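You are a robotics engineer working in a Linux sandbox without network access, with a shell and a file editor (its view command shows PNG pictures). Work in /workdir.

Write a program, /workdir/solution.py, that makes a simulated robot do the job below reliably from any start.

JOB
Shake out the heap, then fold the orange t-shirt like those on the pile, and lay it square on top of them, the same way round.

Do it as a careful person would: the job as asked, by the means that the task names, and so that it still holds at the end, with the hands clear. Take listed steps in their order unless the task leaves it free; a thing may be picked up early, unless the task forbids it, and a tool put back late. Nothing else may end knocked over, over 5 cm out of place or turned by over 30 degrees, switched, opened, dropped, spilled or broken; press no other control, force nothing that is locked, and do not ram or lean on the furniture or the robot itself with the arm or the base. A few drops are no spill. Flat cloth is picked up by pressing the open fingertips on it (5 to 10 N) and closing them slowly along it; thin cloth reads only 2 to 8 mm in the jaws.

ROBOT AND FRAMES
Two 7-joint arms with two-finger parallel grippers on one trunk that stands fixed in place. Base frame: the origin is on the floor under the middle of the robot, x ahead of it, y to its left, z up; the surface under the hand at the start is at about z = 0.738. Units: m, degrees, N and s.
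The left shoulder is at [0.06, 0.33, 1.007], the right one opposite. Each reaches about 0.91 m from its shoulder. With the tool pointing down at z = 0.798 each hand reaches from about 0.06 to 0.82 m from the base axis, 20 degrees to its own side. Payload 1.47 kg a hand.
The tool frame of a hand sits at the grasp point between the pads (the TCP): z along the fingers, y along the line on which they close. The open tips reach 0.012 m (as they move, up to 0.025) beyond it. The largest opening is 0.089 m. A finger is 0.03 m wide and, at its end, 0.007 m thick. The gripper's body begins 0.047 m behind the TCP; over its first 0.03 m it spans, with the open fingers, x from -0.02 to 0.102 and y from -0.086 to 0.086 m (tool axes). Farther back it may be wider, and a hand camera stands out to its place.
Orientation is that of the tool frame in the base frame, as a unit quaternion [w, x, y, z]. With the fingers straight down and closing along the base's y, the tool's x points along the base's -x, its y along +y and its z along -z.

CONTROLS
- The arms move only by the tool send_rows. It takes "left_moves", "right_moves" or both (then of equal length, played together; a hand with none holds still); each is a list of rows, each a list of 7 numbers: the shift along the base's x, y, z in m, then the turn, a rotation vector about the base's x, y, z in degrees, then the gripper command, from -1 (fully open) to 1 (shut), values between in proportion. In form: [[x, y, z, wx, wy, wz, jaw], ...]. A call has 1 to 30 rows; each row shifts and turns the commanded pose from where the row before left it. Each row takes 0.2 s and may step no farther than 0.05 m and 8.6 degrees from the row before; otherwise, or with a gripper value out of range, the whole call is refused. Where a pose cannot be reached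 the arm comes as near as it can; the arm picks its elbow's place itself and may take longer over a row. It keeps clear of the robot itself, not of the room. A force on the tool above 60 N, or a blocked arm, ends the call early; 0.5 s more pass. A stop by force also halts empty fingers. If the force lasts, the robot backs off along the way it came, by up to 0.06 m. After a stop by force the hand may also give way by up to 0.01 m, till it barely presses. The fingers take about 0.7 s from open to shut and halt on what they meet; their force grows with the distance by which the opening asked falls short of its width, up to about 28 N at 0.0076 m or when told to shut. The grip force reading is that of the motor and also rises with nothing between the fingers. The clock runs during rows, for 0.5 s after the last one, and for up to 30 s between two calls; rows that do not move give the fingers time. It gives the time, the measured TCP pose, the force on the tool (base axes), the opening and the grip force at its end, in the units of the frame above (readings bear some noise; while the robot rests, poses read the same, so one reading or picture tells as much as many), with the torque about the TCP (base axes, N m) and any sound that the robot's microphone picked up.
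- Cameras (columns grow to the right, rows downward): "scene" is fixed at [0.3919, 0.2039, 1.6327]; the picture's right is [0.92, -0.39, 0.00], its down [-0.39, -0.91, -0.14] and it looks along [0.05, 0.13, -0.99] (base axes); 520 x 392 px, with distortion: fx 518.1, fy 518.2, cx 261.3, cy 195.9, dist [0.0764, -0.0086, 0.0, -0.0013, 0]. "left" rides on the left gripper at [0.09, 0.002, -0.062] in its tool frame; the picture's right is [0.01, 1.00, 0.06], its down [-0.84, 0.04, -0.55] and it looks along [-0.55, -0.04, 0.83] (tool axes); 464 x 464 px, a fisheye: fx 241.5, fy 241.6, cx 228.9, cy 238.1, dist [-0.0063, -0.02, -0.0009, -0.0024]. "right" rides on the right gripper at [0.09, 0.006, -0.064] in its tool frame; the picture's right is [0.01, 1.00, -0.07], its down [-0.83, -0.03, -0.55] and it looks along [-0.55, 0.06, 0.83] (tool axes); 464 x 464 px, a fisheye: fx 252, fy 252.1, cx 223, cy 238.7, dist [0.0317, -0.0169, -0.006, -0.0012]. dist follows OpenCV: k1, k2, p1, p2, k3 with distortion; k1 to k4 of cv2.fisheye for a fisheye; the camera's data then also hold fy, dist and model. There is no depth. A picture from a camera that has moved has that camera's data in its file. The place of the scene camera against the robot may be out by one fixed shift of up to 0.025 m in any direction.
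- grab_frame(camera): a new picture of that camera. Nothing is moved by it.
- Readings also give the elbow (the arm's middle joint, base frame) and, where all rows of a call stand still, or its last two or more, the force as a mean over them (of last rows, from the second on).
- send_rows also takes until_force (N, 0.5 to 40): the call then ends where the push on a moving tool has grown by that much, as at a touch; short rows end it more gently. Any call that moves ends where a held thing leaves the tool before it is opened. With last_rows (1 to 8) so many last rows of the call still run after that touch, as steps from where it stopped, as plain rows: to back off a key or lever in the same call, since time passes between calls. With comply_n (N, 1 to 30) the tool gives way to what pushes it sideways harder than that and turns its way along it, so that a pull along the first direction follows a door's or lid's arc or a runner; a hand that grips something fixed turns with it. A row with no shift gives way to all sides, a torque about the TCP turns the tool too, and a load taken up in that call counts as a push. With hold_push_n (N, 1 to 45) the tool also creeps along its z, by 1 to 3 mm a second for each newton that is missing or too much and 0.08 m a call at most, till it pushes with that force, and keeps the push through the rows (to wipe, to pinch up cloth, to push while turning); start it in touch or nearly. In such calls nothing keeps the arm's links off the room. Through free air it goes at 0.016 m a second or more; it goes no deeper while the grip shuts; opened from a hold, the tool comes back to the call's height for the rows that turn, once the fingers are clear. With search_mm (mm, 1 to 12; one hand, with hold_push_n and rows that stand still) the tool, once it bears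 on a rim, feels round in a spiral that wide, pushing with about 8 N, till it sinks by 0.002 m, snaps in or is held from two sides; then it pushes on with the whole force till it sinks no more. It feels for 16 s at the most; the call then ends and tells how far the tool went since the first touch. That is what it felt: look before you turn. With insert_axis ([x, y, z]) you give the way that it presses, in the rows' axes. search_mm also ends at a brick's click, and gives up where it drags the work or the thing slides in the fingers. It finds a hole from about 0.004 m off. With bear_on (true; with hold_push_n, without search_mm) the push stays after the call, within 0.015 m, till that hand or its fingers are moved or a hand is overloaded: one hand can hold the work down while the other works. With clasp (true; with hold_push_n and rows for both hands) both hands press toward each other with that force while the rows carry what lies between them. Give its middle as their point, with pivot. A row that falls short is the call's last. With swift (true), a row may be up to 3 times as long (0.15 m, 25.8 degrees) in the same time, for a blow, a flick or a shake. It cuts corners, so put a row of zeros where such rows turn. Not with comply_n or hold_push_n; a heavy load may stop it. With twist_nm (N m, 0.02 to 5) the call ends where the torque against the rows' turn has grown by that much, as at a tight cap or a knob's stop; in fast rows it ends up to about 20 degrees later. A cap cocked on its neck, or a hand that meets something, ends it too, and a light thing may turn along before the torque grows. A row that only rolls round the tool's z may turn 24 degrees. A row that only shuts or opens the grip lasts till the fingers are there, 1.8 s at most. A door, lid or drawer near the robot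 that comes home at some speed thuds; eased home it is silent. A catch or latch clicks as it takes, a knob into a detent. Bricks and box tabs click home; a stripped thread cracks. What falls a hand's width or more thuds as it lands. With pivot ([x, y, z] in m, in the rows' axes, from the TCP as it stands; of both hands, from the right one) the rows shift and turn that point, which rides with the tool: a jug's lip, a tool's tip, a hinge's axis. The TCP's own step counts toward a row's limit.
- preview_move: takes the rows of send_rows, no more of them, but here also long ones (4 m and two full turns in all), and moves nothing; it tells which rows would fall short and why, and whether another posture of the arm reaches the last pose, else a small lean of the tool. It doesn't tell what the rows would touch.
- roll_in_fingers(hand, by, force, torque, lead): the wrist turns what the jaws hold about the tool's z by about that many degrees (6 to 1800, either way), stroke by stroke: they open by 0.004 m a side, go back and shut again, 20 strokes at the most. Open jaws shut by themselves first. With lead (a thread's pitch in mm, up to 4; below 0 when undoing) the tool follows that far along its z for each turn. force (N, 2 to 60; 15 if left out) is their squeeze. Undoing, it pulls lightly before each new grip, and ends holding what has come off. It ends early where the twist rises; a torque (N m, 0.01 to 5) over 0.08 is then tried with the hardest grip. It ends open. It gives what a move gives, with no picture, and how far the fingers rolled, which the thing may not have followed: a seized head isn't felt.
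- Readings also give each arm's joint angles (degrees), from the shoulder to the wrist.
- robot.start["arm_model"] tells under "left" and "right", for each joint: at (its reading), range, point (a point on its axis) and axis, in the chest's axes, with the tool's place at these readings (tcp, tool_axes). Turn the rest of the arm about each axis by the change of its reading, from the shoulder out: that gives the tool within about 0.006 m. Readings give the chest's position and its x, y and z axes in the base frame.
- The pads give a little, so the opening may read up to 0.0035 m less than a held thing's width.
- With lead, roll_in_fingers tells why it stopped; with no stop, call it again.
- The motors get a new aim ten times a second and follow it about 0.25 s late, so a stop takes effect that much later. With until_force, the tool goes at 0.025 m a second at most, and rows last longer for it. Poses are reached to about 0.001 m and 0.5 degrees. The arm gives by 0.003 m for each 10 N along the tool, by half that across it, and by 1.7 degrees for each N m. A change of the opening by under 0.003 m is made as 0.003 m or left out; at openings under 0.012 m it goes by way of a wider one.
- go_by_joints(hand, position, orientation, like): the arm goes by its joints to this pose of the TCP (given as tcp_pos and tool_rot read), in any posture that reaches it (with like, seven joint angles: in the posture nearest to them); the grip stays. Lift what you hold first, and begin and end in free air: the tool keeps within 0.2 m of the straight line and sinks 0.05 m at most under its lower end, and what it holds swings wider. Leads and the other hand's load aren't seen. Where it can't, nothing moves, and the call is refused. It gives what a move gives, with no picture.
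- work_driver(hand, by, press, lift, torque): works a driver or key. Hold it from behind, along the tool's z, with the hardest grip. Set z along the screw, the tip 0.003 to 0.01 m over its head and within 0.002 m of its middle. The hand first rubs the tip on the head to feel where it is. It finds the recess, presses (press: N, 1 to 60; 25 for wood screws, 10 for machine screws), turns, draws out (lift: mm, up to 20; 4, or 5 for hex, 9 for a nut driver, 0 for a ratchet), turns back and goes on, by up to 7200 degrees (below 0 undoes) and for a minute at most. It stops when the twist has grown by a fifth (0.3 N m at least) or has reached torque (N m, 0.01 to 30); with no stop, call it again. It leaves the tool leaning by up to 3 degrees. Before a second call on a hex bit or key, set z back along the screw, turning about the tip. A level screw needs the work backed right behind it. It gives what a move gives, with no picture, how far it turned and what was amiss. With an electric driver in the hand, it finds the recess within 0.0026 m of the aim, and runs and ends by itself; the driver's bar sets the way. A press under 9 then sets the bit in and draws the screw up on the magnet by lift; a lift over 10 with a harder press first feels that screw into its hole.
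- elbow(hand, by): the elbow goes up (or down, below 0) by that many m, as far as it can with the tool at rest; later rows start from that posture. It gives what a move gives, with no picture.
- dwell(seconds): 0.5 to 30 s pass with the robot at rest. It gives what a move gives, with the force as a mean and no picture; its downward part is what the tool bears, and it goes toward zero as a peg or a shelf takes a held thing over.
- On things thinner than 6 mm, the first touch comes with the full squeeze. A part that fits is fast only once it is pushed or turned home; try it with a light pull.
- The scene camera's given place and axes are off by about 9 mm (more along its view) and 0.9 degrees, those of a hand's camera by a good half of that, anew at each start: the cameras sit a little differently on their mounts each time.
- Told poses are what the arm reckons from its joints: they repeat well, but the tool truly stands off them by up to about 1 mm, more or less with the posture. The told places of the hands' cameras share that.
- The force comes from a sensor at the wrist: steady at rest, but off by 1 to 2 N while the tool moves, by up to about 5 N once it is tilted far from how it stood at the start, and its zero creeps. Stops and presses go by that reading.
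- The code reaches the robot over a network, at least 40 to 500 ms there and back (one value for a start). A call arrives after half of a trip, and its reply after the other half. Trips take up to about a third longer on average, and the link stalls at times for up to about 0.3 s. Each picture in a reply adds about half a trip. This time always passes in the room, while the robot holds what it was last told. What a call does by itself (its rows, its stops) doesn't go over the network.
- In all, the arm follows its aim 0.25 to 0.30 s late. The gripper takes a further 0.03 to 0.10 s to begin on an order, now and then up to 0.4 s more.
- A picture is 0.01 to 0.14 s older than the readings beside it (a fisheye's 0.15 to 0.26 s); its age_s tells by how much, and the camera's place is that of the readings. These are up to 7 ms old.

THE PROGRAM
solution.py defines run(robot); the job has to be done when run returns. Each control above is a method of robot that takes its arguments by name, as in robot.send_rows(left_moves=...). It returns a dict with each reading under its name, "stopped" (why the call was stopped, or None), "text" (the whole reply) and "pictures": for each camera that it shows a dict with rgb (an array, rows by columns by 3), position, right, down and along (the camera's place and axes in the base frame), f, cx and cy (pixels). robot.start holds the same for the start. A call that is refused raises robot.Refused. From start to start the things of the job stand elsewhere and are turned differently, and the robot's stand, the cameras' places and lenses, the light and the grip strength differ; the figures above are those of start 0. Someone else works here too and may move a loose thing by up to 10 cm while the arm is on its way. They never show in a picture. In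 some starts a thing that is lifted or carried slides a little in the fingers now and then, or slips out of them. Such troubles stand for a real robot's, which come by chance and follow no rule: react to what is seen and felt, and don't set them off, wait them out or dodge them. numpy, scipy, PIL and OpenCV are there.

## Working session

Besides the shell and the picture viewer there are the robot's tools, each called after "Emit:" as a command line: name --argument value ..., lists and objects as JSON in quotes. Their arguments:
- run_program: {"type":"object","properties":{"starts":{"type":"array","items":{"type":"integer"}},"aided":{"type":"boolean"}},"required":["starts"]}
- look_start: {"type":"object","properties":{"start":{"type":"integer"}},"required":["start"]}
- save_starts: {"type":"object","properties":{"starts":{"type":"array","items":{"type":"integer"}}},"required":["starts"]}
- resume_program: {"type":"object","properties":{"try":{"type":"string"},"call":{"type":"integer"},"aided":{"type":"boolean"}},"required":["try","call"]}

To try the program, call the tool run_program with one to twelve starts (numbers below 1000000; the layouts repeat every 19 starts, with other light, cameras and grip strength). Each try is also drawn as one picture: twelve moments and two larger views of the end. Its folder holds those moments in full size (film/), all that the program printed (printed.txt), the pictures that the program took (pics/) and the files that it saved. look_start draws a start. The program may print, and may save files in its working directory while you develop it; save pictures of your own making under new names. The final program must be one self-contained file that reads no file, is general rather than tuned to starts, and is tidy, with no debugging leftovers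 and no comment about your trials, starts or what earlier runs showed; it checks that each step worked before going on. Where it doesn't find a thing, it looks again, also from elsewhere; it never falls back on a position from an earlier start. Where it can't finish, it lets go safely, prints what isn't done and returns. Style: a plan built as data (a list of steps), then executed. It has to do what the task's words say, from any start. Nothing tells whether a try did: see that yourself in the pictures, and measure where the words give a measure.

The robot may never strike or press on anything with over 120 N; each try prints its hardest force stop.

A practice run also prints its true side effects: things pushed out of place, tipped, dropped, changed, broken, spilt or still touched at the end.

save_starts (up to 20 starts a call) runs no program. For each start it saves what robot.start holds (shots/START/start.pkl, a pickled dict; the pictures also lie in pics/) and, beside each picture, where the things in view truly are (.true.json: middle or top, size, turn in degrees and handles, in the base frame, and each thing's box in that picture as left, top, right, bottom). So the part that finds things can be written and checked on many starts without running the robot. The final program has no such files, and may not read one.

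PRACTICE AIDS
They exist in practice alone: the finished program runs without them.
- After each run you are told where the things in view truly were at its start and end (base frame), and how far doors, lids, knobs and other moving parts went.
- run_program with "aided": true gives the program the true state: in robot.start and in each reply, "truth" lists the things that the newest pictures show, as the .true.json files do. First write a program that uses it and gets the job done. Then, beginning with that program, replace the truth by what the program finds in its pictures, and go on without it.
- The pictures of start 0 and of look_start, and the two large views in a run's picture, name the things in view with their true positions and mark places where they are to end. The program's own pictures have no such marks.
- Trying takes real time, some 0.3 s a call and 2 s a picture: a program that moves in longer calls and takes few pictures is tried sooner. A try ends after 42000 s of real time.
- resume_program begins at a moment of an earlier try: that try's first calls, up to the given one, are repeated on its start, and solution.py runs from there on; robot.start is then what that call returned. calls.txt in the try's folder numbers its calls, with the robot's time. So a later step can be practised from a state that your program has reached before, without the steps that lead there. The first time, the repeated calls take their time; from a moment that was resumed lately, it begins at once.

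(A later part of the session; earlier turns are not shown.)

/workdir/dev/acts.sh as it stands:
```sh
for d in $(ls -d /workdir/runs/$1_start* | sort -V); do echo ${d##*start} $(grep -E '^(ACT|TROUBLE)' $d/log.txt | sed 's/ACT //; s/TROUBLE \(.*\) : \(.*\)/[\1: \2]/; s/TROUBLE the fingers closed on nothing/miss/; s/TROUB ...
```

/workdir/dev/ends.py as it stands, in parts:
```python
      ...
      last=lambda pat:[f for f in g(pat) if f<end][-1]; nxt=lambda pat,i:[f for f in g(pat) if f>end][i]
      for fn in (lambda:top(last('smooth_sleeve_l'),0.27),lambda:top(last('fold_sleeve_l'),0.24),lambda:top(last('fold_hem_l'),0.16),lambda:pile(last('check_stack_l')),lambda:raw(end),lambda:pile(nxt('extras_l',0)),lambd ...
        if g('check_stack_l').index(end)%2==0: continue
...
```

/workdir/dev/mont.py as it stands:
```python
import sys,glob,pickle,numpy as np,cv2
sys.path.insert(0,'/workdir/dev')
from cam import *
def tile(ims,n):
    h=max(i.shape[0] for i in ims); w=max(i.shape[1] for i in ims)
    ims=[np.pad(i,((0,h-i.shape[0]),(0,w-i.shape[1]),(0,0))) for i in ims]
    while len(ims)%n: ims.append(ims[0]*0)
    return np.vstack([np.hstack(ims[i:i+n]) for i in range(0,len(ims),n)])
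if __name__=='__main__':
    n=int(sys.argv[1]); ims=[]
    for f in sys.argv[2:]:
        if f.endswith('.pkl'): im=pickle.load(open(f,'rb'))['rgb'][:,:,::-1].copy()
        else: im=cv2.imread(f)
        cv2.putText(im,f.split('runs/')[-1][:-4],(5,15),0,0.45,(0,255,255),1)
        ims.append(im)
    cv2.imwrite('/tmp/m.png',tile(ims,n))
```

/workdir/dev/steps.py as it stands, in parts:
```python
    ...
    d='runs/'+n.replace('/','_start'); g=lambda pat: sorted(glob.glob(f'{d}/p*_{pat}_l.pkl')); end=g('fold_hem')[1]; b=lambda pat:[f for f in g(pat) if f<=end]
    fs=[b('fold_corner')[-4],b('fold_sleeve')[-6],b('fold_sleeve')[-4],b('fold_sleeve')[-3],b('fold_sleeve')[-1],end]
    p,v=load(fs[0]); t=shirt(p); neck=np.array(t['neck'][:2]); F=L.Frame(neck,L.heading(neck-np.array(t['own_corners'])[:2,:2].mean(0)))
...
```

View /tmp/m1.png

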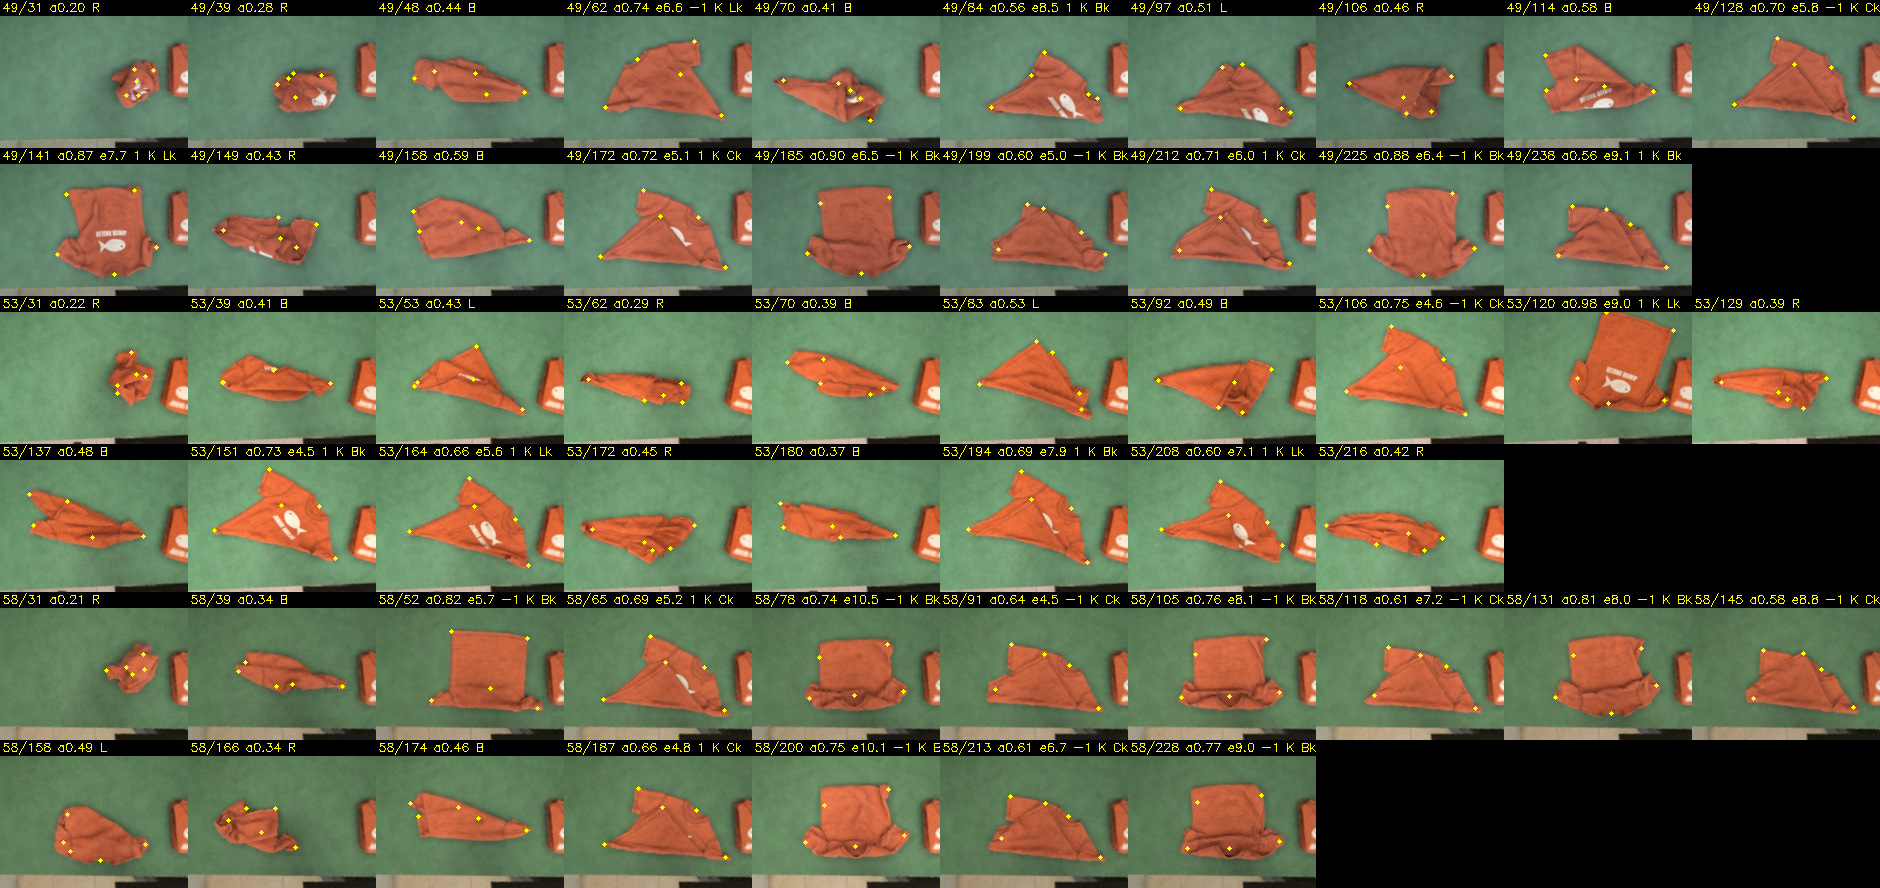

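View /tmp/m.png

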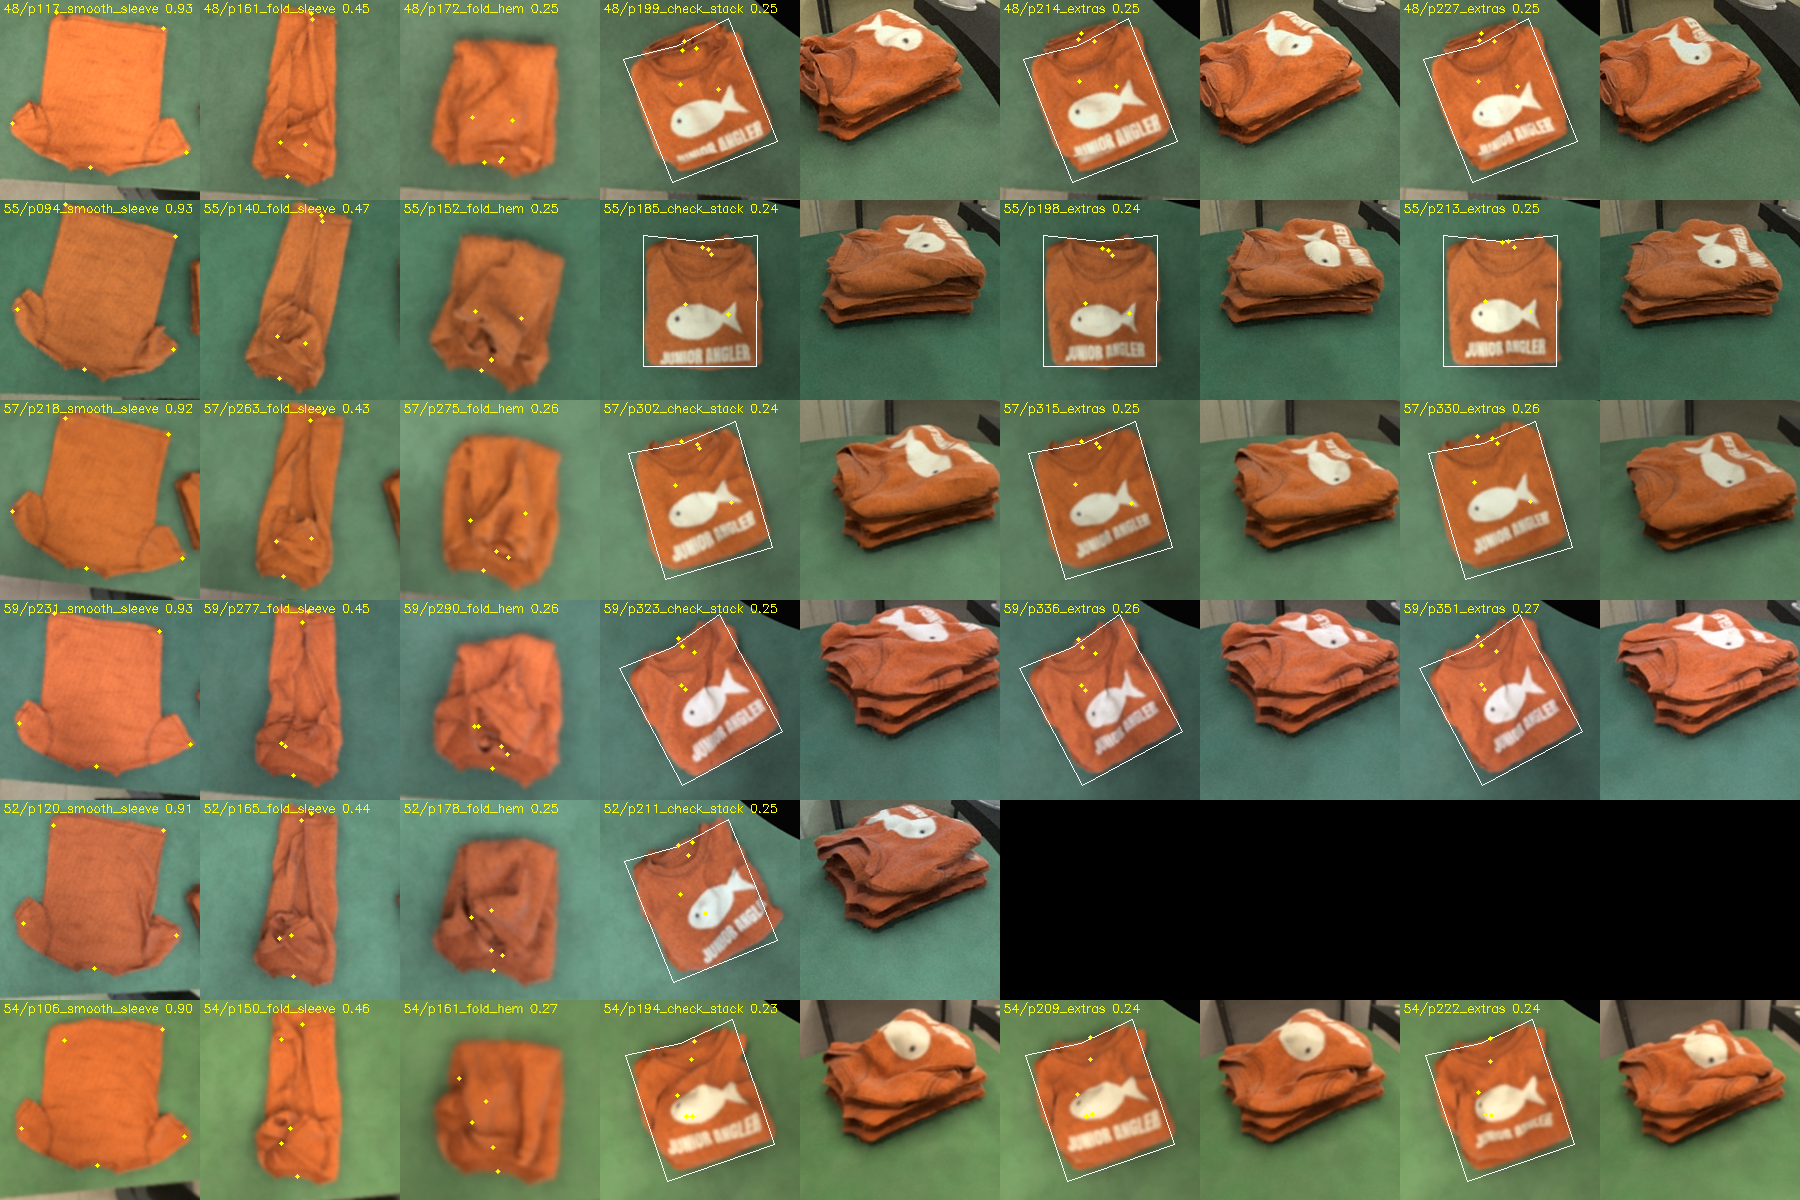

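```bash
cd /workdir && ls runs | sed 's/_start.*//' | sort | uniq -c | tr '\n' ' '; for r in 009 010 011; do echo == $r; bash dev/acts.sh $r | cut -c1-200; done; grep -h -B3 'TROUBLE an arm was stopped' runs/012_start5[58]/log.txt | cut -c1-420
```

```text
      1 002       3 003      12 004      12 005      12 006       1 007       1 008      12 009      12 010      12 011      12 012 == 009
12 A slip A A A A slip A A B A B A B A A B A B B
13 A slip A B B A A A slip A B A B A B A B A
14 A A B A B A B A B A B C B C B
15 A A B A B A B B A A B A B A slip A B A slip A B
16 A B C
17 A B A A B A A B A A B A B A A B slip A B
18 A B C miss
19 A B A B A B A B C B C B C B C
20 A slip A A B A B C
21 A B slip A B A B A B A B A B A B A B A slip A
22 A B B A A B C
23 A B A B A A B A B A A A A A B A B slip A slip A
== 010
24 A B Bs Cs As Bs As Bs As Bs Cs
25 A A B A B A B As Bs A B A B slip A
26 A A B A B A A B A B A B A A
27 A A B A B Bs Cs
28 A B Cs
29 A A B Bs Cs miss slip
30 A A B A B As Bs Cs slip
31 A A B slip A A B A B A B As Bs
32 A B A B As Bs Cs
33 A B As Bs Cs slip
34 A B Bs Cs slip As Bs Bs As Bs slip A A B
35 A B A B As Bs Bs As Bs Cs
== 011
36 R B L B Ck [look at the pile again: the pile is not where it was]
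37 R B Ck slip [fold in one side and its sleeve: the sleeve does not lie open] [fold in one side and its sleeve: the sleeve does not lie open] [fold in one side and its sleeve: the sleeve does not lie
38 R R B L B L R B Lk R B Ck slip [look at the pile again: the pile was not found]
39 R R B Bk Ck Lk R B slip L R R R
40 R R B Ck Lk B Ck [look at the pile again: the pile was not found]
41 R R R R R B Lk B Ck Bk Ck
42 R B Ck slip Lk B Bk Lk B Ck [look at the pile again: the pile is not where it was]
43 R B Bk Ck Lk R B L B Ck Lk B
44 R R B Bk slip L R R R R R R B Rk
45 R B Bk Ck slip [look at the pile again: the pile was not found]
46 R R B Lk B L R B Lk B Ck [look at the pile again: the pile was not found]
47 R B Ck [fold in one side and its sleeve: the sleeve does not lie open] [fold in one side and its sleeve: the sleeve does not lie open] [fold in one side and its sleeve: the sleeve does not lie open
span 0.3085
[85] spread/shake_open real 29 t=179.4  l:[0.486, 0.6119, 1.1339] F[-0.4, -1.5, 1.0] w0.0032 q[-10, 9, -27, 80, 4, 92, 39] r:[0.4067, 0.3133, 1.1337] F[0.3, 1.0, 1.0] w0.0028 q[39, 35, 35, 58, -15, 60, -17]
[86] spread/shake_open/carry real 99 t=186.5 stopped in row 30 (left hand): the arm was blocked (arm near the other arm); the commanded l:[0.3572, 0.6491, 0.7872] F[0.0, 0.3, 0.7] w0.028 q[-29, 12, -24, 140, 59, 33, -29] r:[0.2776, 0.3493, 0.7874] F[-0.9, 0.8, 2.3] w0.0276 q[72, 46, -1, 93, -41, 13, 25] EXTRA['stops so far: 1']
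TROUBLE an arm was stopped on its way
--
span 0.32
[223] spread/shake_open real 16 t=454.7  l:[0.4208, 0.6802, 1.1413] F[-0.1, -1.3, -2.0] w0.0022 q[-26, 8, -20, 79, 3, 94, 44] r:[0.4213, 0.3605, 1.1379] F[0.6, 2.6, -1.4] w0.003 q[-100, -41, 138, 56, 57, 56, -67]
[224] spread/shake_open/carry real 54 t=460.0 stopped in row 22 (left hand): the arm was blocked (arm near the other arm); the commanded l:[0.3103, 0.6816, 0.7925] F[-0.3, -0.9, -0.6] w0.0285 q[-62, 8, 3, 143, 55, 25, -18] r:[0.3092, 0.3597, 0.792] F[-1.1, 1.1, 0.6] w0.0278 q[-84, -54, 150, 86, 71, 20, -83] EXTRA['stops so far: 1']
TROUBLE an arm was stopped on its way
```

```bash
cd /workdir && grep -hE '^(two_grips|ACT|berth|STATE)' runs/012_start53/log.txt | cut -c1-150 | tail -32; cat dev/t_gap.py dev/t_seam.py dev/show.py
```

```text
ACT R
STATE area 0.48 fit None False
two_grips 0.2184 0.2612 True 69.7595
ACT B
berth [0.31 0.33] -15.0 far 0.385 span 0.4923 turn 5.2879
STATE area 0.7289 fit (0.004549649233352213, array([ 0.4293,  0.5723,  3.709 ,  5.4668,  0.0572,  0.0206,  0.0363, -0.0026]), 1) True
two_grips 0.0628 0.1566 True 32.3677
two_grips 0.2124 0.2813 True 79.7991
ACT Bk
berth [0.31 0.33] -15.0 far 0.385 span 0.4751 turn -5.3734
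STATE area 0.6581 fit (0.005579739137572666, array([0.3918, 0.5422, 3.6162, 5.5194, 0.0418, 0.0103, 0.0135, 0.012 ]), 1) True
two_grips 0.054 0.1569 True 27.8778
two_grips 0.2231 0.2565 True 80.4472
ACT Lk
STATE area 0.4478 fit None False
two_grips 0.2736 0.2961 False 92.043
ACT R
STATE area 0.369 fit None False
two_grips 0.2329 0.2929 True 75.3967
ACT B
berth [0.31 0.33] -15.0 far 0.385 span 0.4831 turn -0.2834
STATE area 0.6938 fit (0.007887389591448486, array([ 0.42  ,  0.5717,  3.7212,  5.4547,  0.045 ,  0.0393,  0.0203, -0.0053]), 1) True
two_grips 0.0633 0.1572 True 32.9156
two_grips 0.2206 0.2785 True 81.059
ACT Bk
berth [0.31 0.33] -15.0 far 0.385 span 0.4695 turn -6.3929
STATE area 0.596 fit (0.007143250636009414, array([ 0.3935,  0.537 ,  3.6195,  5.5653,  0.0362, -0.0106, -0.0326,  0.0402]), 1) True
two_grips 0.2522 0.2939 True 82.6579
ACT Lk
STATE area 0.4172 fit None False
two_grips 0.2277 0.2578 False 84.6571
ACT R
import re,glob,sys,numpy as np,pickle
sys.path.insert(0,'/workdir/dev')
from mock import Arm
import lib as L
np.set_printoptions(precision=3,suppress=True,linewidth=200)
st=pickle.load(open('shots/0/start.pkl','rb')); A={h[0]:Arm(st['arm_model'][h]) for h in('left','right')}
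out=[]
def line(h,p,R,pts):
    H='left' if h=='l' else 'right'
    P=np.array([[*L.SHOULDER[H][:2],0.74],L.SHOULDER[H],pts[3],pts[4],pts[5],p-R[:,2]*0.247,p-R[:,2]*0.09]); return np.concatenate([np.linspace(a,b,10) for a,b in zip(P,P[1:])])
for f in sorted(sum([glob.glob(f'runs/{r}_start*/log.txt') for r in sys.argv[1:]],[])):
    q={}; act=''
    for l in open(f):
        if l.startswith('ACT'): act=l.split()[1]
        m=re.findall(r' ([lr]):\[[^q]*q(\[[^]]*\])',l)
        for h,v in m: q[h]=np.radians(eval(v))
        if len(q)<2 or 'r' not in dict(m): continue
        P={h:A[h].fk(q[h])[:3] for h in q}; D=L.norm(line('l',*P['l'])[:,None]-line('r',*P['r'])); i,j=np.unravel_index(D.argmin(),D.shape)
        p,R,_=P['r']; F=L.Frame(L.SHOULDER['left'][:2],L.azimuth('left',P['l'][0]))
        out.append((round(D.min(),3),f[5:16],l.split()[0],act,l.split()[1][-18:],'BLOCK' if 'near the other' in l else 'meet' if 'meet the' in l else '',i/10,j/10,'l',P['l'][0],'r',p,'side tip',F.own(p[:2])[0].round(3),'wrist',F.own((p-0.247*R[:,2])[:2])[0].round(3),'lean',round(np.degrees(np.arccos(-R[2,2])))))
out.sort(key=lambda o:o[0])
for o in [o for o in out if 'shake_open/carry' not in o[4] or o[11][2]>0.95][:24]: print(*o)
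pin=[o for o in out if 'shake_open/pinch' in o[4] and o[11][2]>0.88]
print(len(pin),'tip',np.percentile([o[13] for o in pin],[0,5,10,25,50]),'wrist',np.percentile([o[15] for o in pin],[0,5,10,25,50]),'lean',np.percentile([o[17] for o in pin],[10,25,50,75,90]))
import re,glob,sys,numpy as np
np.set_printoptions(precision=3,suppress=True,linewidth=200)
for f in sorted(sum([glob.glob(f'runs/{r}_start*/log.txt') for r in sys.argv[1:]],[])):
    s=open(f).read(); parts=s.split('   TRUTH look')
    for a,b in zip(parts[1:],parts[2:]):
        if 'ACT C' not in a or 'shake_open/carry' not in a: continue
        get=lambda t:(np.array(eval(re.search(r'own (\[\[.*?\]\])',t)[1]))[:,:2],np.array(eval(re.search(r'neck (\[.*?\])',t)[1]))[:2])
        own,neck=get(a); own2,neck2=get(b); l=[x for x in a.split('\n') if 'pinch' in x][-1]
        H={h:np.array(eval(v))[:2] for h,v in re.findall(r' ([lr]):(\[.*?\])',l)}; o=[]
        for h in 'lr':
            k=2+np.argmin(np.linalg.norm(own[2:]-H[h],axis=1)); o+=[h,np.linalg.norm([H[h]-neck,H[h]-own[k],own[k]-neck,own2[k]-neck2],axis=1)]
        print(f[5:16],*o,re.search(r'\nspan (\S+)',a)[1],b.split()[1],re.search(r'berth (.*?) far',a)[1])
"""show.py N [-m] [-f] files: top views"""
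import sys,pickle,numpy as np,cv2
sys.path.insert(0,'/workdir/dev')
import lib as L
from mont import tile
def load(f,dz=0.005,mount=None):
    p=pickle.load(open(f,'rb')); r=p['read']; c=p['cam']; st=p['state']
    shot=L.Shot(p,np.array(r[c+'_tcp_pos']),L.Rotation.from_quat(np.roll(r[c+'_tool_rot'],-1)),(st['mount'] if c=='left' else np.zeros(6)) if mount is None else mount)
    return p,L.Map(shot,st['table']+dz)
def shirt(p):
    for t in p.get('truth') or []:
        if t['name']=='orange t-shirt': return t
def draw(f,opts='',box=(0.85,0.15,1.0,0.1),k=1,dz=0.005):
    p,v=load(f,dz); t=shirt(p); im=cv2.resize(np.clip(v.colour[...,::-1],0,255).astype(np.uint8),None,fx=k,fy=k,interpolation=cv2.INTER_CUBIC)
    px=lambda q: np.round((L.cells(q)+0.5)*k-0.5).astype(np.int32)
    line=lambda q,c: cv2.polylines(im,[px(q)],True,c,1)
    txt=f.split('runs/')[-1][4:-6].replace('start','')+(' %.2f'%t['lies_open'] if t and 'lies_open' in t else '')
    if 'm' in opts:
        for m,c in((v.cloth,(255,0,0)),(v.white,(255,0,255)),(v.bare,(0,255,0)),(v.seen,(0,0,0))):
            for q in L.patches(m,0.0001): line(L.outline(q),c)
    if 'p' in opts and p['state']['pile']:
        o,a,s=p['state']['pile']; line(L.Frame(o,a).on_table(np.array([(-1,-1),(1,-1),(1,1),(0,0.9),(-1,1)])*s/2),(255,255,255))
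    if 't' in opts and t:
        for c in t['own_corners']+[t['neck']]: cv2.circle(im,tuple(px(c[:2]).tolist()),2,(0,255,255),-1)
    a=px([box[0],box[2]]); b=px([box[1],box[3]]); im=im[max(a[1],0):b[1],max(a[0],0):b[0]].copy()
    cv2.putText(im,txt,(3,12),0,0.4,(0,255,255),1); return im
if __name__=='__main__':
    kw=eval('dict(%s)'%sys.argv[2]); cv2.imwrite('/tmp/m.png',tile([draw(f,**kw) for f in sys.argv[3:]],int(sys.argv[1])))
```

```bash
cd /workdir && for n in 48 50 51 52 54 55 56 57 59; do echo $n $(grep -hE '^(smooth_sleeve|fold_sleeve|CHECK packet)' runs/012_start$n/log.txt | head -5 | sed 's/smooth_sleeve/ss/; s/fold_sleeve/fs/; s/  */ /g' | tr '\n' ' '); done; python dev/steps.py 0.54 012/48 012/50 012/51 012/52 012/54 012/55 012/56 012/57 012/59 011/40
```

```text
48 ss 1 [ 0.2159 -0.1085] ss -1 [ 0.2406 -0.0905] fs 1 [ 0.1849 -0.178 ] -62.8936 [-0.0206 -0.1238] fs -1 [ 0.1859 -0.1492] -50.2365 [-0.0206 -0.1238] CHECK packet [0.3879 0.4583] 173.5324 [0.1868 0.2018] 0.9641
50 ss 1 [ 0.2143 -0.1028] ss -1 [ 0.2351 -0.0952] fs 1 [ 0.1823 -0.1745] -63.4017 [-0.0206 -0.1238] fs -1 [ 0.1905 -0.1434] -43.6515 [-0.0206 -0.1238] CHECK packet [0.4177 0.3931] 177.9409 [0.1805 0.2169] 0.9721
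51 ss 1 [ 0.2251 -0.0996] ss -1 [ 0.235 -0.0955] fs 1 [ 0.1843 -0.1746] -62.198 [-0.0206 -0.1238] fs -1 [ 0.1779 -0.1358] -47.4177 [-0.0206 -0.1238] CHECK packet [0.3711 0.3881] -172.8579 [0.1867 0.2069] 0.9708
52 ss 1 [ 0.2018 -0.0942] ss -1 [ 0.2184 -0.1077] fs 1 [ 0.1748 -0.1779] -69.0735 [-0.0206 -0.1238] fs -1 [ 0.1841 -0.1574] -55.7606 [-0.0206 -0.1238] CHECK packet [0.3914 0.4212] 172.1088 [0.1819 0.2144] 0.9555
54 ss 1 [ 0.2101 -0.0997] ss -1 [ 0.2369 -0.0966] fs 1 [ 0.1721 -0.1728] -69.5453 [-0.0206 -0.1238] fs -1 [ 0.1912 -0.1491] -46.7177 [-0.0206 -0.1238] CHECK packet [0.4111 0.4434] 173.255 [0.1928 0.2111] 0.9665
55 ss 1 [ 0.2127 -0.0958] ss -1 [ 0.2215 -0.1037] fs 1 [ 0.1804 -0.163 ] -60.659 [-0.0206 -0.1238] fs -1 [ 0.1852 -0.1405] -45.2395 [-0.0206 -0.1238] CHECK packet [0.4081 0.4774] 166.3568 [0.1759 0.2203] 0.9838
56 ss 1 [ 0.2064 -0.0944] ss -1 [ 0.2382 -0.091 ] fs 1 [ 0.1742 -0.1799] -69.9174 [-0.0206 -0.1238] fs -1 [ 0.1921 -0.1469] -44.8421 [-0.0206 -0.1238] CHECK packet [0.4067 0.4482] 174.3757 [0.1944 0.2253] 0.943
57 ss 1 [ 0.2192 -0.1061] ss -1 [ 0.2091 -0.1105] fs 1 [ 0.1862 -0.1759] -61.5031 [-0.0206 -0.1238] fs -1 [ 0.1857 -0.1432] -46.7358 [-0.0206 -0.1238] CHECK packet [0.4218 0.3915] 173.3192 [0.1769 0.2226] 0.9666
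59 ss 1 [ 0.202 -0.1011] ss -1 [ 0.2402 -0.0892] fs 1 [ 0.1824 -0.1873] -66.8382 [-0.0206 -0.1238] fs -1 [ 0.1857 -0.1356] -41.1453 [-0.0206 -0.1238] CHECK packet [0.3876 0.4571] 174.4589 [0.1932 0.2217] 0.9217
```

View /tmp/m.png

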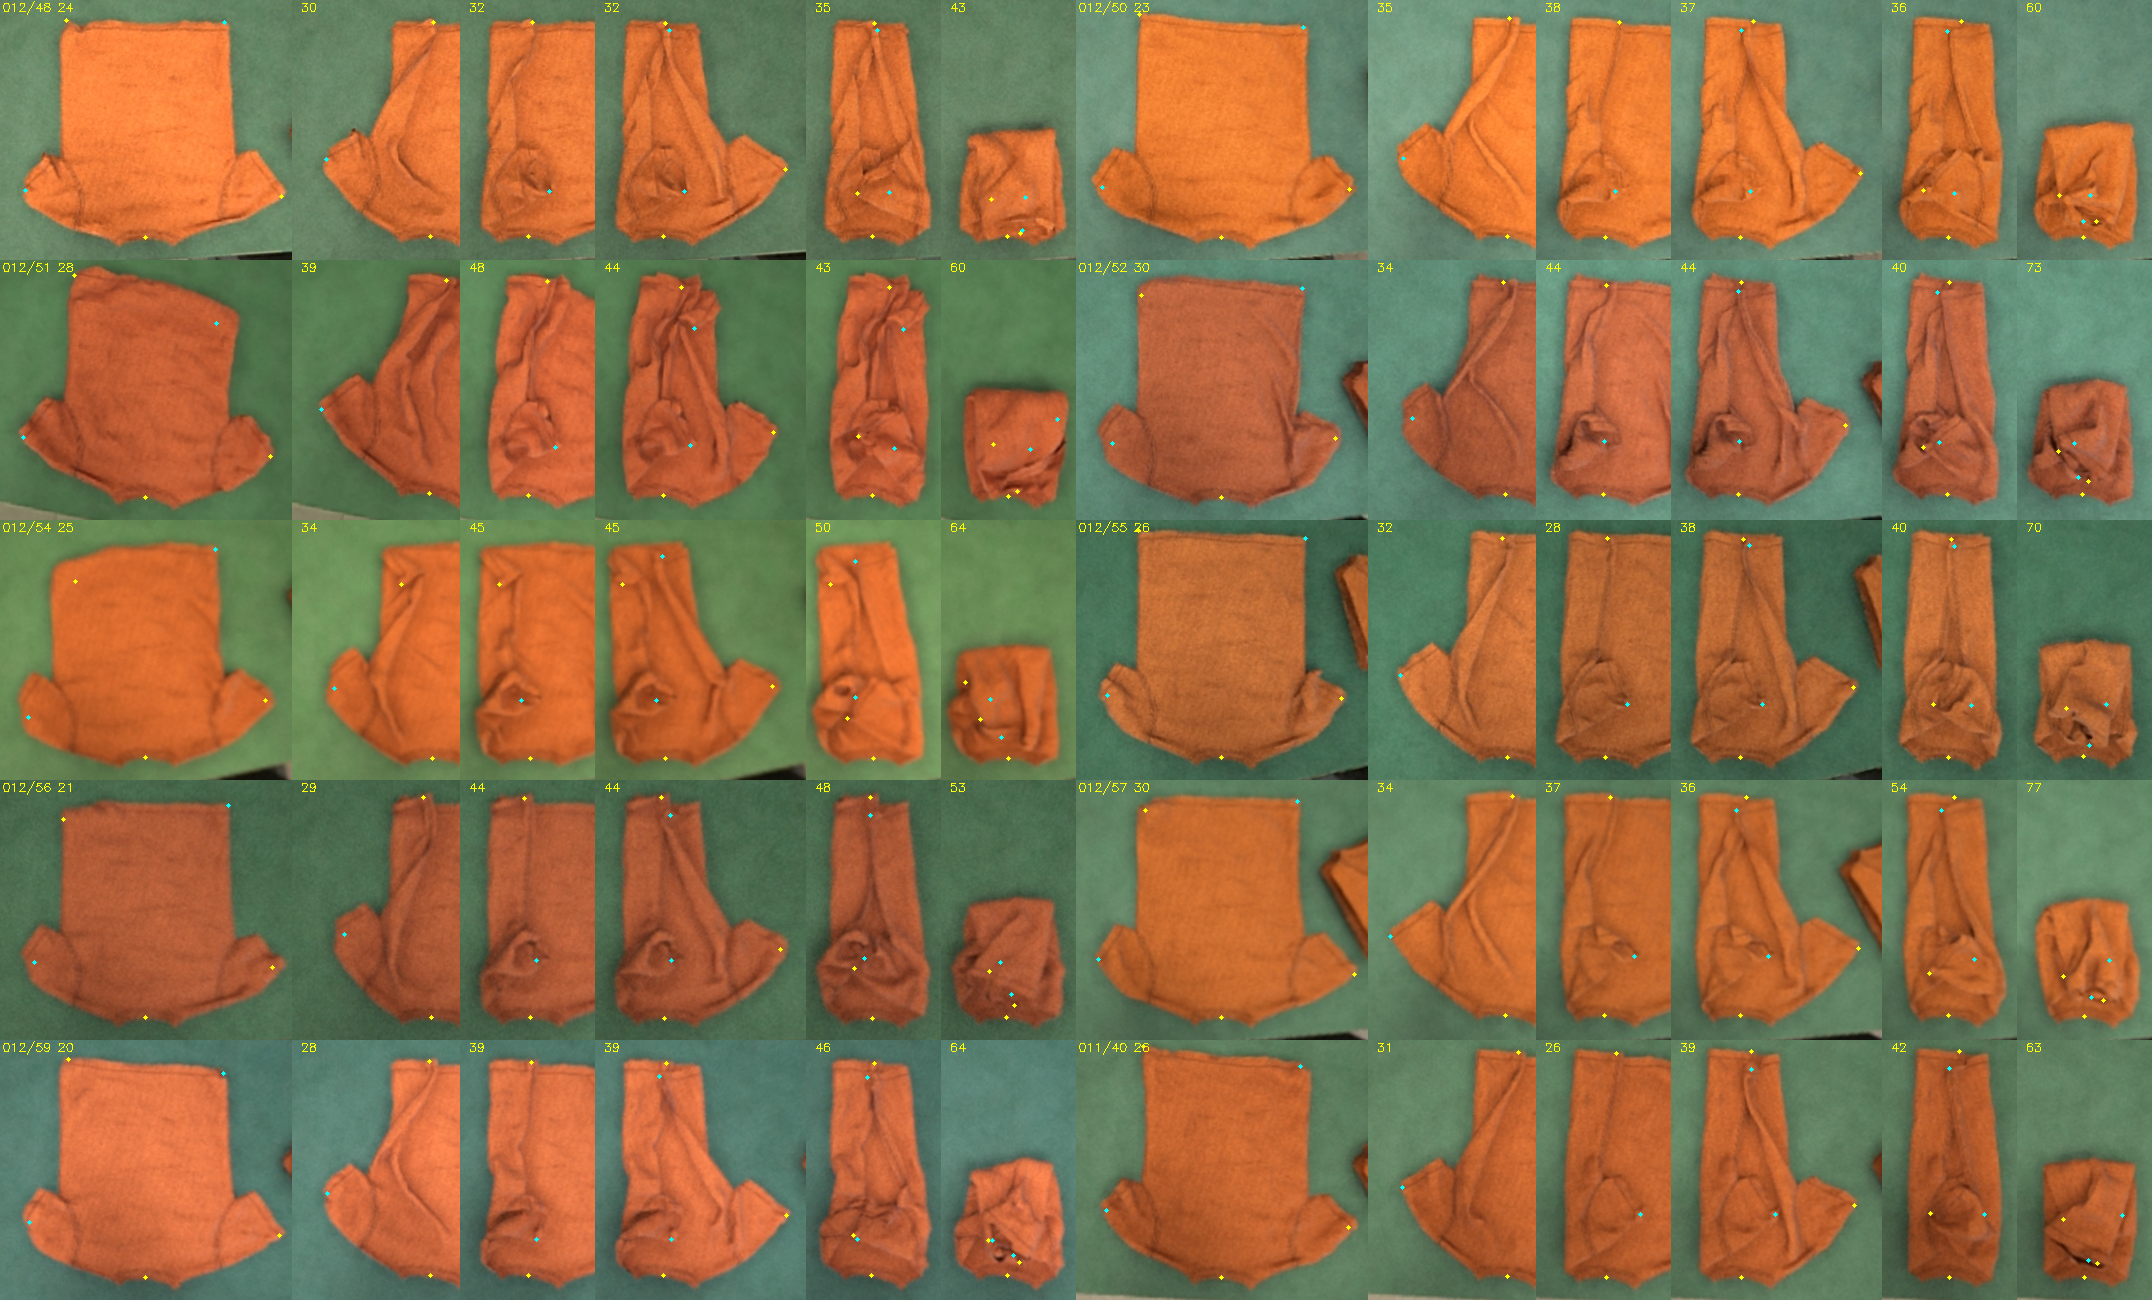

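```bash
cd /workdir && python dev/t_seam.py 010 011 012; cat dev/t_lay.py; python dev/t_lay.py 012
```

```text
010_start24 l [0.149 0.118 0.266 0.211] r [0.138 0.083 0.209 0.264] 0.2754 0.92 [0.31 0.25] 0.0
010_start27 l [0.154 0.111 0.265 0.251] r [0.163 0.077 0.236 0.251] 0.3196 0.92 [0.3  0.31] -10.0
010_start28 l [0.143 0.121 0.263 0.207] r [0.145 0.1   0.244 0.248] 0.2826 0.9 [0.3 0.3] -10.0
010_start29 l [0.142 0.123 0.266 0.228] r [0.137 0.064 0.191 0.216] 0.2748 0.9 [0.31 0.33] -15.0
010_start30 l [0.156 0.109 0.265 0.225] r [0.161 0.099 0.258 0.252] 0.3134 0.93 [0.28 0.35] -10.0
010_start32 l [0.144 0.121 0.265 0.199] r [0.143 0.067 0.206 0.248] 0.2796 0.89 [0.29 0.27] 0.0
010_start33 l [0.139 0.123 0.262 0.188] r [0.145 0.053 0.198 0.214] 0.2813 0.9 [0.29 0.29] -5.0
010_start34 l [0.155 0.106 0.261 0.191] r [0.156 0.071 0.225 0.244] 0.3072 0.9 [0.28 0.36] -15.0
010_start35 l [0.157 0.109 0.266 0.248] r [0.159 0.069 0.225 0.258] 0.3165 0.95 [0.33 0.26] -5.0
011_start36 l [0.156 0.108 0.264 0.255] r [0.153 0.104 0.256 0.241] 0.3125 0.95 [0.3  0.35] -15.0
011_start37 l [0.158 0.104 0.262 0.189] r [0.149 0.086 0.234 0.233] 0.3121 0.88 [0.32 0.26] -5.0
011_start37 l [0.154 0.058 0.19  0.213] r [0.154 0.096 0.249 0.244] 0.3138 0.91 [0.32 0.26] -5.0
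011_start38 l [0.157 0.107 0.264 0.25 ] r [0.158 0.103 0.26  0.255] 0.3111 0.94 [0.35 0.3 ] -15.0
011_start39 l [0.16  0.089 0.248 0.21 ] r [0.123 0.03  0.142 0.184] 0.2978 0.82 [0.28 0.36] -15.0
011_start40 l [0.156 0.105 0.261 0.253] r [0.155 0.071 0.225 0.237] 0.3124 0.91 [0.31 0.28] -5.0
011_start40 l [0.157 0.106 0.263 0.248] r [0.151 0.109 0.26  0.252] 0.3069 0.92 [0.31 0.28] -5.0
011_start41 l [0.159 0.105 0.263 0.206] r [0.145 0.066 0.196 0.22 ] 0.3048 0.86 [0.29 0.27] 0.0
011_start42 l [0.156 0.103 0.259 0.256] r [0.158 0.091 0.249 0.241] 0.3154 0.91 [0.28 0.27] 0.0
011_start42 l [0.155 0.105 0.26  0.253] r [0.156 0.104 0.26  0.238] 0.3078 0.91 [0.28 0.27] 0.0
011_start43 l [0.171 0.096 0.266 0.237] r [0.128 0.089 0.202 0.202] 0.2989 0.83 [0.32 0.24] 0.0
011_start43 l [0.157 0.104 0.261 0.18 ] r [0.166 0.096 0.262 0.226] 0.3175 0.85 [0.32 0.24] 0.0
011_start45 l [0.158 0.108 0.266 0.243] r [0.149 0.075 0.221 0.225] 0.3049 0.9 [0.29 0.27] 0.0
011_start46 l [0.159 0.107 0.266 0.256] r [0.157 0.105 0.262 0.241] 0.3143 0.92 [0.29 0.29] -5.0
011_start47 l [0.159 0.106 0.265 0.193] r [0.155 0.086 0.241 0.251] 0.309 0.91 [0.31 0.3 ] -10.0
011_start47 l [0.157 0.06  0.195 0.233] r [0.157 0.099 0.255 0.244] 0.3201 0.92 [0.31 0.3 ] -10.0
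012_start48 l [0.157 0.106 0.262 0.204] r [0.149 0.085 0.232 0.252] 0.3049 0.9 [0.31 0.3 ] -10.0
012_start48 l [0.151 0.058 0.204 0.225] r [0.147 0.105 0.252 0.261] 0.3009 0.9 [0.31 0.3 ] -10.0
012_start49 l [0.16  0.103 0.263 0.258] r [0.143 0.092 0.232 0.215] 0.2984 0.77 [0.31 0.35] 0.0
012_start49 l [0.158 0.104 0.262 0.246] r [0.154 0.09  0.239 0.235] 0.3107 0.8 [0.31 0.35] 0.0
012_start49 l [0.159 0.105 0.263 0.252] r [0.149 0.069 0.21  0.246] 0.3033 0.79 [0.31 0.35] 0.0
012_start50 l [0.155 0.104 0.259 0.194] r [0.158 0.085 0.242 0.241] 0.3063 0.88 [0.35 0.24] -5.0
012_start50 l [0.154 0.042 0.194 0.235] r [0.142 0.103 0.241 0.244] 0.2948 0.91 [0.35 0.24] -5.0
012_start51 l [0.157 0.097 0.254 0.253] r [0.141 0.023 0.164 0.243] 0.304 0.89 [0.31 0.25] 0.0
012_start52 l [0.16  0.103 0.262 0.204] r [0.151 0.067 0.217 0.188] 0.3008 0.82 [0.31 0.27] -5.0
012_start52 l [0.156 0.106 0.261 0.223] r [0.151 0.066 0.213 0.233] 0.2981 0.9 [0.31 0.27] -5.0
012_start52 l [0.159 0.107 0.265 0.213] r [0.149 0.094 0.238 0.219] 0.2962 0.87 [0.31 0.27] -5.0
012_start53 l [0.156 0.103 0.259 0.17 ] r [0.158 0.097 0.252 0.239] 0.306 0.87 [0.31 0.35] -15.0
012_start54 l [0.16  0.103 0.263 0.204] r [0.148 0.081 0.227 0.242] 0.3066 0.81 [0.33 0.26] -5.0
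012_start54 l [0.159 0.102 0.261 0.222] r [0.152 0.065 0.214 0.241] 0.3129 0.88 [0.33 0.26] -5.0
012_start55 l [0.16  0.098 0.258 0.241] r [0.153 0.095 0.246 0.248] 0.3085 0.93 [0.31 0.34] -15.0
012_start56 l [0.157 0.105 0.261 0.22 ] r [0.158 0.096 0.254 0.249] 0.3082 0.9 [0.33 0.26] -5.0
012_start56 l [0.158 0.102 0.26  0.256] r [0.149 0.095 0.243 0.248] 0.3067 0.91 [0.33 0.26] -5.0
012_start57 l [0.156 0.104 0.26  0.235] r [0.155 0.102 0.256 0.26 ] 0.3075 0.94 [0.34 0.27] -10.0
012_start57 l [0.154 0.109 0.263 0.25 ] r [0.16  0.097 0.255 0.252] 0.3001 0.89 [0.34 0.27] -10.0
012_start58 l [0.159 0.107 0.265 0.188] r [0.15  0.057 0.2   0.209] 0.3028 0.64 [0.32 0.36] 0.0
012_start58 l [0.157 0.104 0.262 0.202] r [0.149 0.074 0.222 0.213] 0.3105 0.68 [0.32 0.36] 0.0
012_start58 l [0.16  0.101 0.261 0.246] r [0.147 0.072 0.219 0.224] 0.3168 0.73 [0.32 0.36] 0.0
012_start58 l [0.16  0.1   0.26  0.177] r [0.153 0.06  0.211 0.202] 0.3213 0.44 [0.32 0.36] 0.0
012_start58 l [0.158 0.104 0.262 0.215] r [0.149 0.086 0.234 0.215] 0.3034 0.66 [0.32 0.36] 0.0
012_start58 l [0.16  0.102 0.262 0.179] r [0.151 0.067 0.217 0.217] 0.32 0.67 [0.32 0.36] 0.0
012_start59 l [0.159 0.106 0.264 0.21 ] r [0.153 0.056 0.198 0.204] 0.3067 0.68 [0.31 0.28] -5.0
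012_start59 l [0.158 0.101 0.259 0.23 ] r [0.15  0.097 0.246 0.257] 0.3051 0.9 [0.31 0.28] -5.0
import sys,glob,re,pickle,numpy as np
sys.path.insert(0,'/workdir/dev')
from show import *
np.set_printoptions(precision=0,suppress=True,linewidth=220)
for d in sorted(glob.glob(f'runs/{sys.argv[1]}_start*')):
    fs=sorted(glob.glob(d+'/p*_lay_on_pile_?.pkl'))
    if len(fs)<5: continue
    print(d)
    for f,tag in zip(fs[-3:]+sorted(glob.glob(d+'/p*_check_pile_l.pkl'))[:1],('pinched','carried','laid','final')):
        p=pickle.load(open(f,'rb')); r=p['read']; t=shirt(p)
        if not t: continue
        tip={h:np.array(r[h+'_tcp_pos'])+L.Rotation.from_quat(np.roll(r[h+'_tool_rot'],-1)).apply([0,0,L.TIP]) for h in L.HANDS}
        H=L.Frame((tip['left']+tip['right'])[:2]/2,L.heading(tip['left']-tip['right'])-90); P=L.Frame(*p['state']['pile'][:2])
        F=P if tag=='final' else H; o=lambda q: F.own(np.array(q)[...,:2])*1000
        print('  %8s'%tag,'centre',o(t['centre']),'neck',o(t['neck']),'own x',o(t['own_corners'])[:,0],'corners',*o(t['corners']),'hands in pile',(P.own(H.origin)*1000,round(H.ahead-P.ahead,1),round(1000*(tip['left']-tip['right'])[2])) if tag in('carried','laid') else '')
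        if tag=='final':
            for q in p['truth']:
                if q['name'].startswith('folded'): print('     pile',o(q['centre']),*o(q['corners']))
```

```bash
cd /workdir && sed "s/^for o in \[o for o in out if 'shake_open\/carry' not in o\[4\] or o\[11\]\[2\]>0.95\]\[:24\]/for o in out[:26]/" dev/t_gap.py > /tmp/t_gap2.py && python /tmp/t_gap2.py 010 011 012 | cut -c1-200
```

```text
0.07 010_start29 [180] Cs let_go meet 5.9 2.6 l [0.255 0.088 1.027] r [0.387 0.364 0.886] side tip -0.276 wrist -0.205 lean 20
0.085 010_start29 [181] Cs let_go  5.9 2.6 l [0.259 0.093 1.137] r [0.388 0.361 0.989] side tip -0.271 wrist -0.182 lean 25
0.089 010_start29 [182] Cs let_go/park meet 5.9 2.7 l [0.259 0.098 1.14 ] r [0.393 0.338 0.996] side tip -0.259 wrist -0.169 lean 24
0.093 011_start46 [144] Ck d/shake_open/carry meet 1.2 4.9 l [0.277 0.606 0.8  ] r [0.258 0.291 0.81 ] side tip 0.179 wrist 0.11 lean 26
0.101 011_start46 [143] Ck d/shake_open/carry meet 1.1 4.9 l [0.275 0.608 0.79 ] r [0.256 0.294 0.791] side tip 0.177 wrist 0.108 lean 26
0.105 010_start27 [99] Cs d/shake_open/carry meet 1.1 4.9 l [0.312 0.638 0.788] r [0.273 0.312 0.79 ] side tip 0.177 wrist 0.088 lean 25
0.106 011_start39 [82] Ck d/shake_open/carry meet 1.1 4.9 l [0.336 0.658 0.795] r [0.278 0.362 0.789] side tip 0.146 wrist 0.095 lean 29
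0.107 010_start29 [81] Cs d/shake_open/carry  1.1 4.9 l [0.341 0.606 0.832] r [0.274 0.339 0.828] side tip 0.144 wrist 0.093 lean 29
0.114 010_start27 [100] Cs d/shake_open/carry  1.1 4.9 l [0.312 0.633 0.833] r [0.279 0.314 0.829] side tip 0.179 wrist 0.09 lean 26
0.115 010_start29 [80] Cs d/shake_open/carry meet 1.1 4.9 l [0.334 0.61  0.785] r [0.288 0.335 0.788] side tip 0.159 wrist 0.103 lean 30
0.118 010_start33 [79] Cs d/shake_open/carry BLOCK 0.9 4.9 l [0.302 0.572 0.784] r [0.274 0.293 0.784] side tip 0.177 wrist 0.109 lean 25
0.118 011_start36 [83] Ck d/shake_open/carry meet 1.1 4.9 l [0.356 0.657 0.782] r [0.293 0.35  0.775] side tip 0.16 wrist 0.077 lean 27
0.12 011_start47 [112] Ck d/shake_open/carry  1.1 4.9 l [0.325 0.623 0.83 ] r [0.269 0.306 0.828] side tip 0.171 wrist 0.111 lean 26
0.121 011_start41 [114] Ck d/shake_open/carry meet 0.9 4.9 l [0.25  0.577 0.779] r [0.256 0.272 0.78 ] side tip 0.19 wrist 0.12 lean 26
0.122 011_start40 [67] Ck d/shake_open/carry  1.1 4.9 l [0.298 0.599 0.842] r [0.263 0.287 0.844] side tip 0.181 wrist 0.102 lean 24
0.124 011_start42 [59] Ck d/shake_open/carry  0.9 4.9 l [0.256 0.581 0.778] r [0.256 0.267 0.779] side tip 0.193 wrist 0.123 lean 26
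0.124 011_start42 [60] Ck d/shake_open/carry BLOCK 0.9 4.9 l [0.256 0.581 0.778] r [0.254 0.266 0.779] side tip 0.192 wrist 0.124 lean 25
0.126 011_start47 [58] Ck d/shake_open/carry  1.1 4.9 l [0.32  0.608 0.828] r [0.279 0.298 0.825] side tip 0.182 wrist 0.117 lean 27
0.127 010_start34 [48] Bs d/shake_open/pinch meet 1.7 5.1 l [0.638 0.647 0.923] r [0.29  0.309 0.918] side tip 0.129 wrist 0.137 lean 5
0.127 011_start47 [59] Ck d/shake_open/carry  1.2 4.9 l [0.323 0.612 0.874] r [0.263 0.304 0.869] side tip 0.166 wrist 0.107 lean 27
0.129 011_start40 [106] Ck d/shake_open/carry  0.9 4.9 l [0.294 0.588 0.793] r [0.269 0.281 0.791] side tip 0.188 wrist 0.128 lean 27
0.129 011_start45 [72] Ck d/shake_open/carry BLOCK 0.9 4.9 l [0.275 0.582 0.786] r [0.271 0.27  0.778] side tip 0.199 wrist 0.127 lean 24
0.131 011_start39 [73] Ck d/shake_open/pinch  2.3 4.9 l [0.533 0.524 0.913] r [0.324 0.373 0.913] side tip 0.06 wrist 0.09 lean 19
0.131 011_start41 [113] Ck d/shake_open/carry  0.9 4.9 l [0.266 0.574 0.773] r [0.263 0.264 0.768] side tip 0.197 wrist 0.13 lean 25
0.131 011_start42 [132] Ck d/shake_open/carry meet 0.9 4.9 l [0.263 0.583 0.782] r [0.273 0.267 0.78 ] side tip 0.206 wrist 0.131 lean 26
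0.131 011_start47 [113] Ck d/shake_open/carry  1.2 4.9 l [0.331 0.625 0.881] r [0.268 0.309 0.875] side tip 0.167 wrist 0.109 lean 26
194 tip [0.06  0.107 0.12  0.144 0.228] wrist [0.09  0.127 0.146 0.2   0.257] lean [ 3.3  10.25 14.   21.75 26.  ]
```

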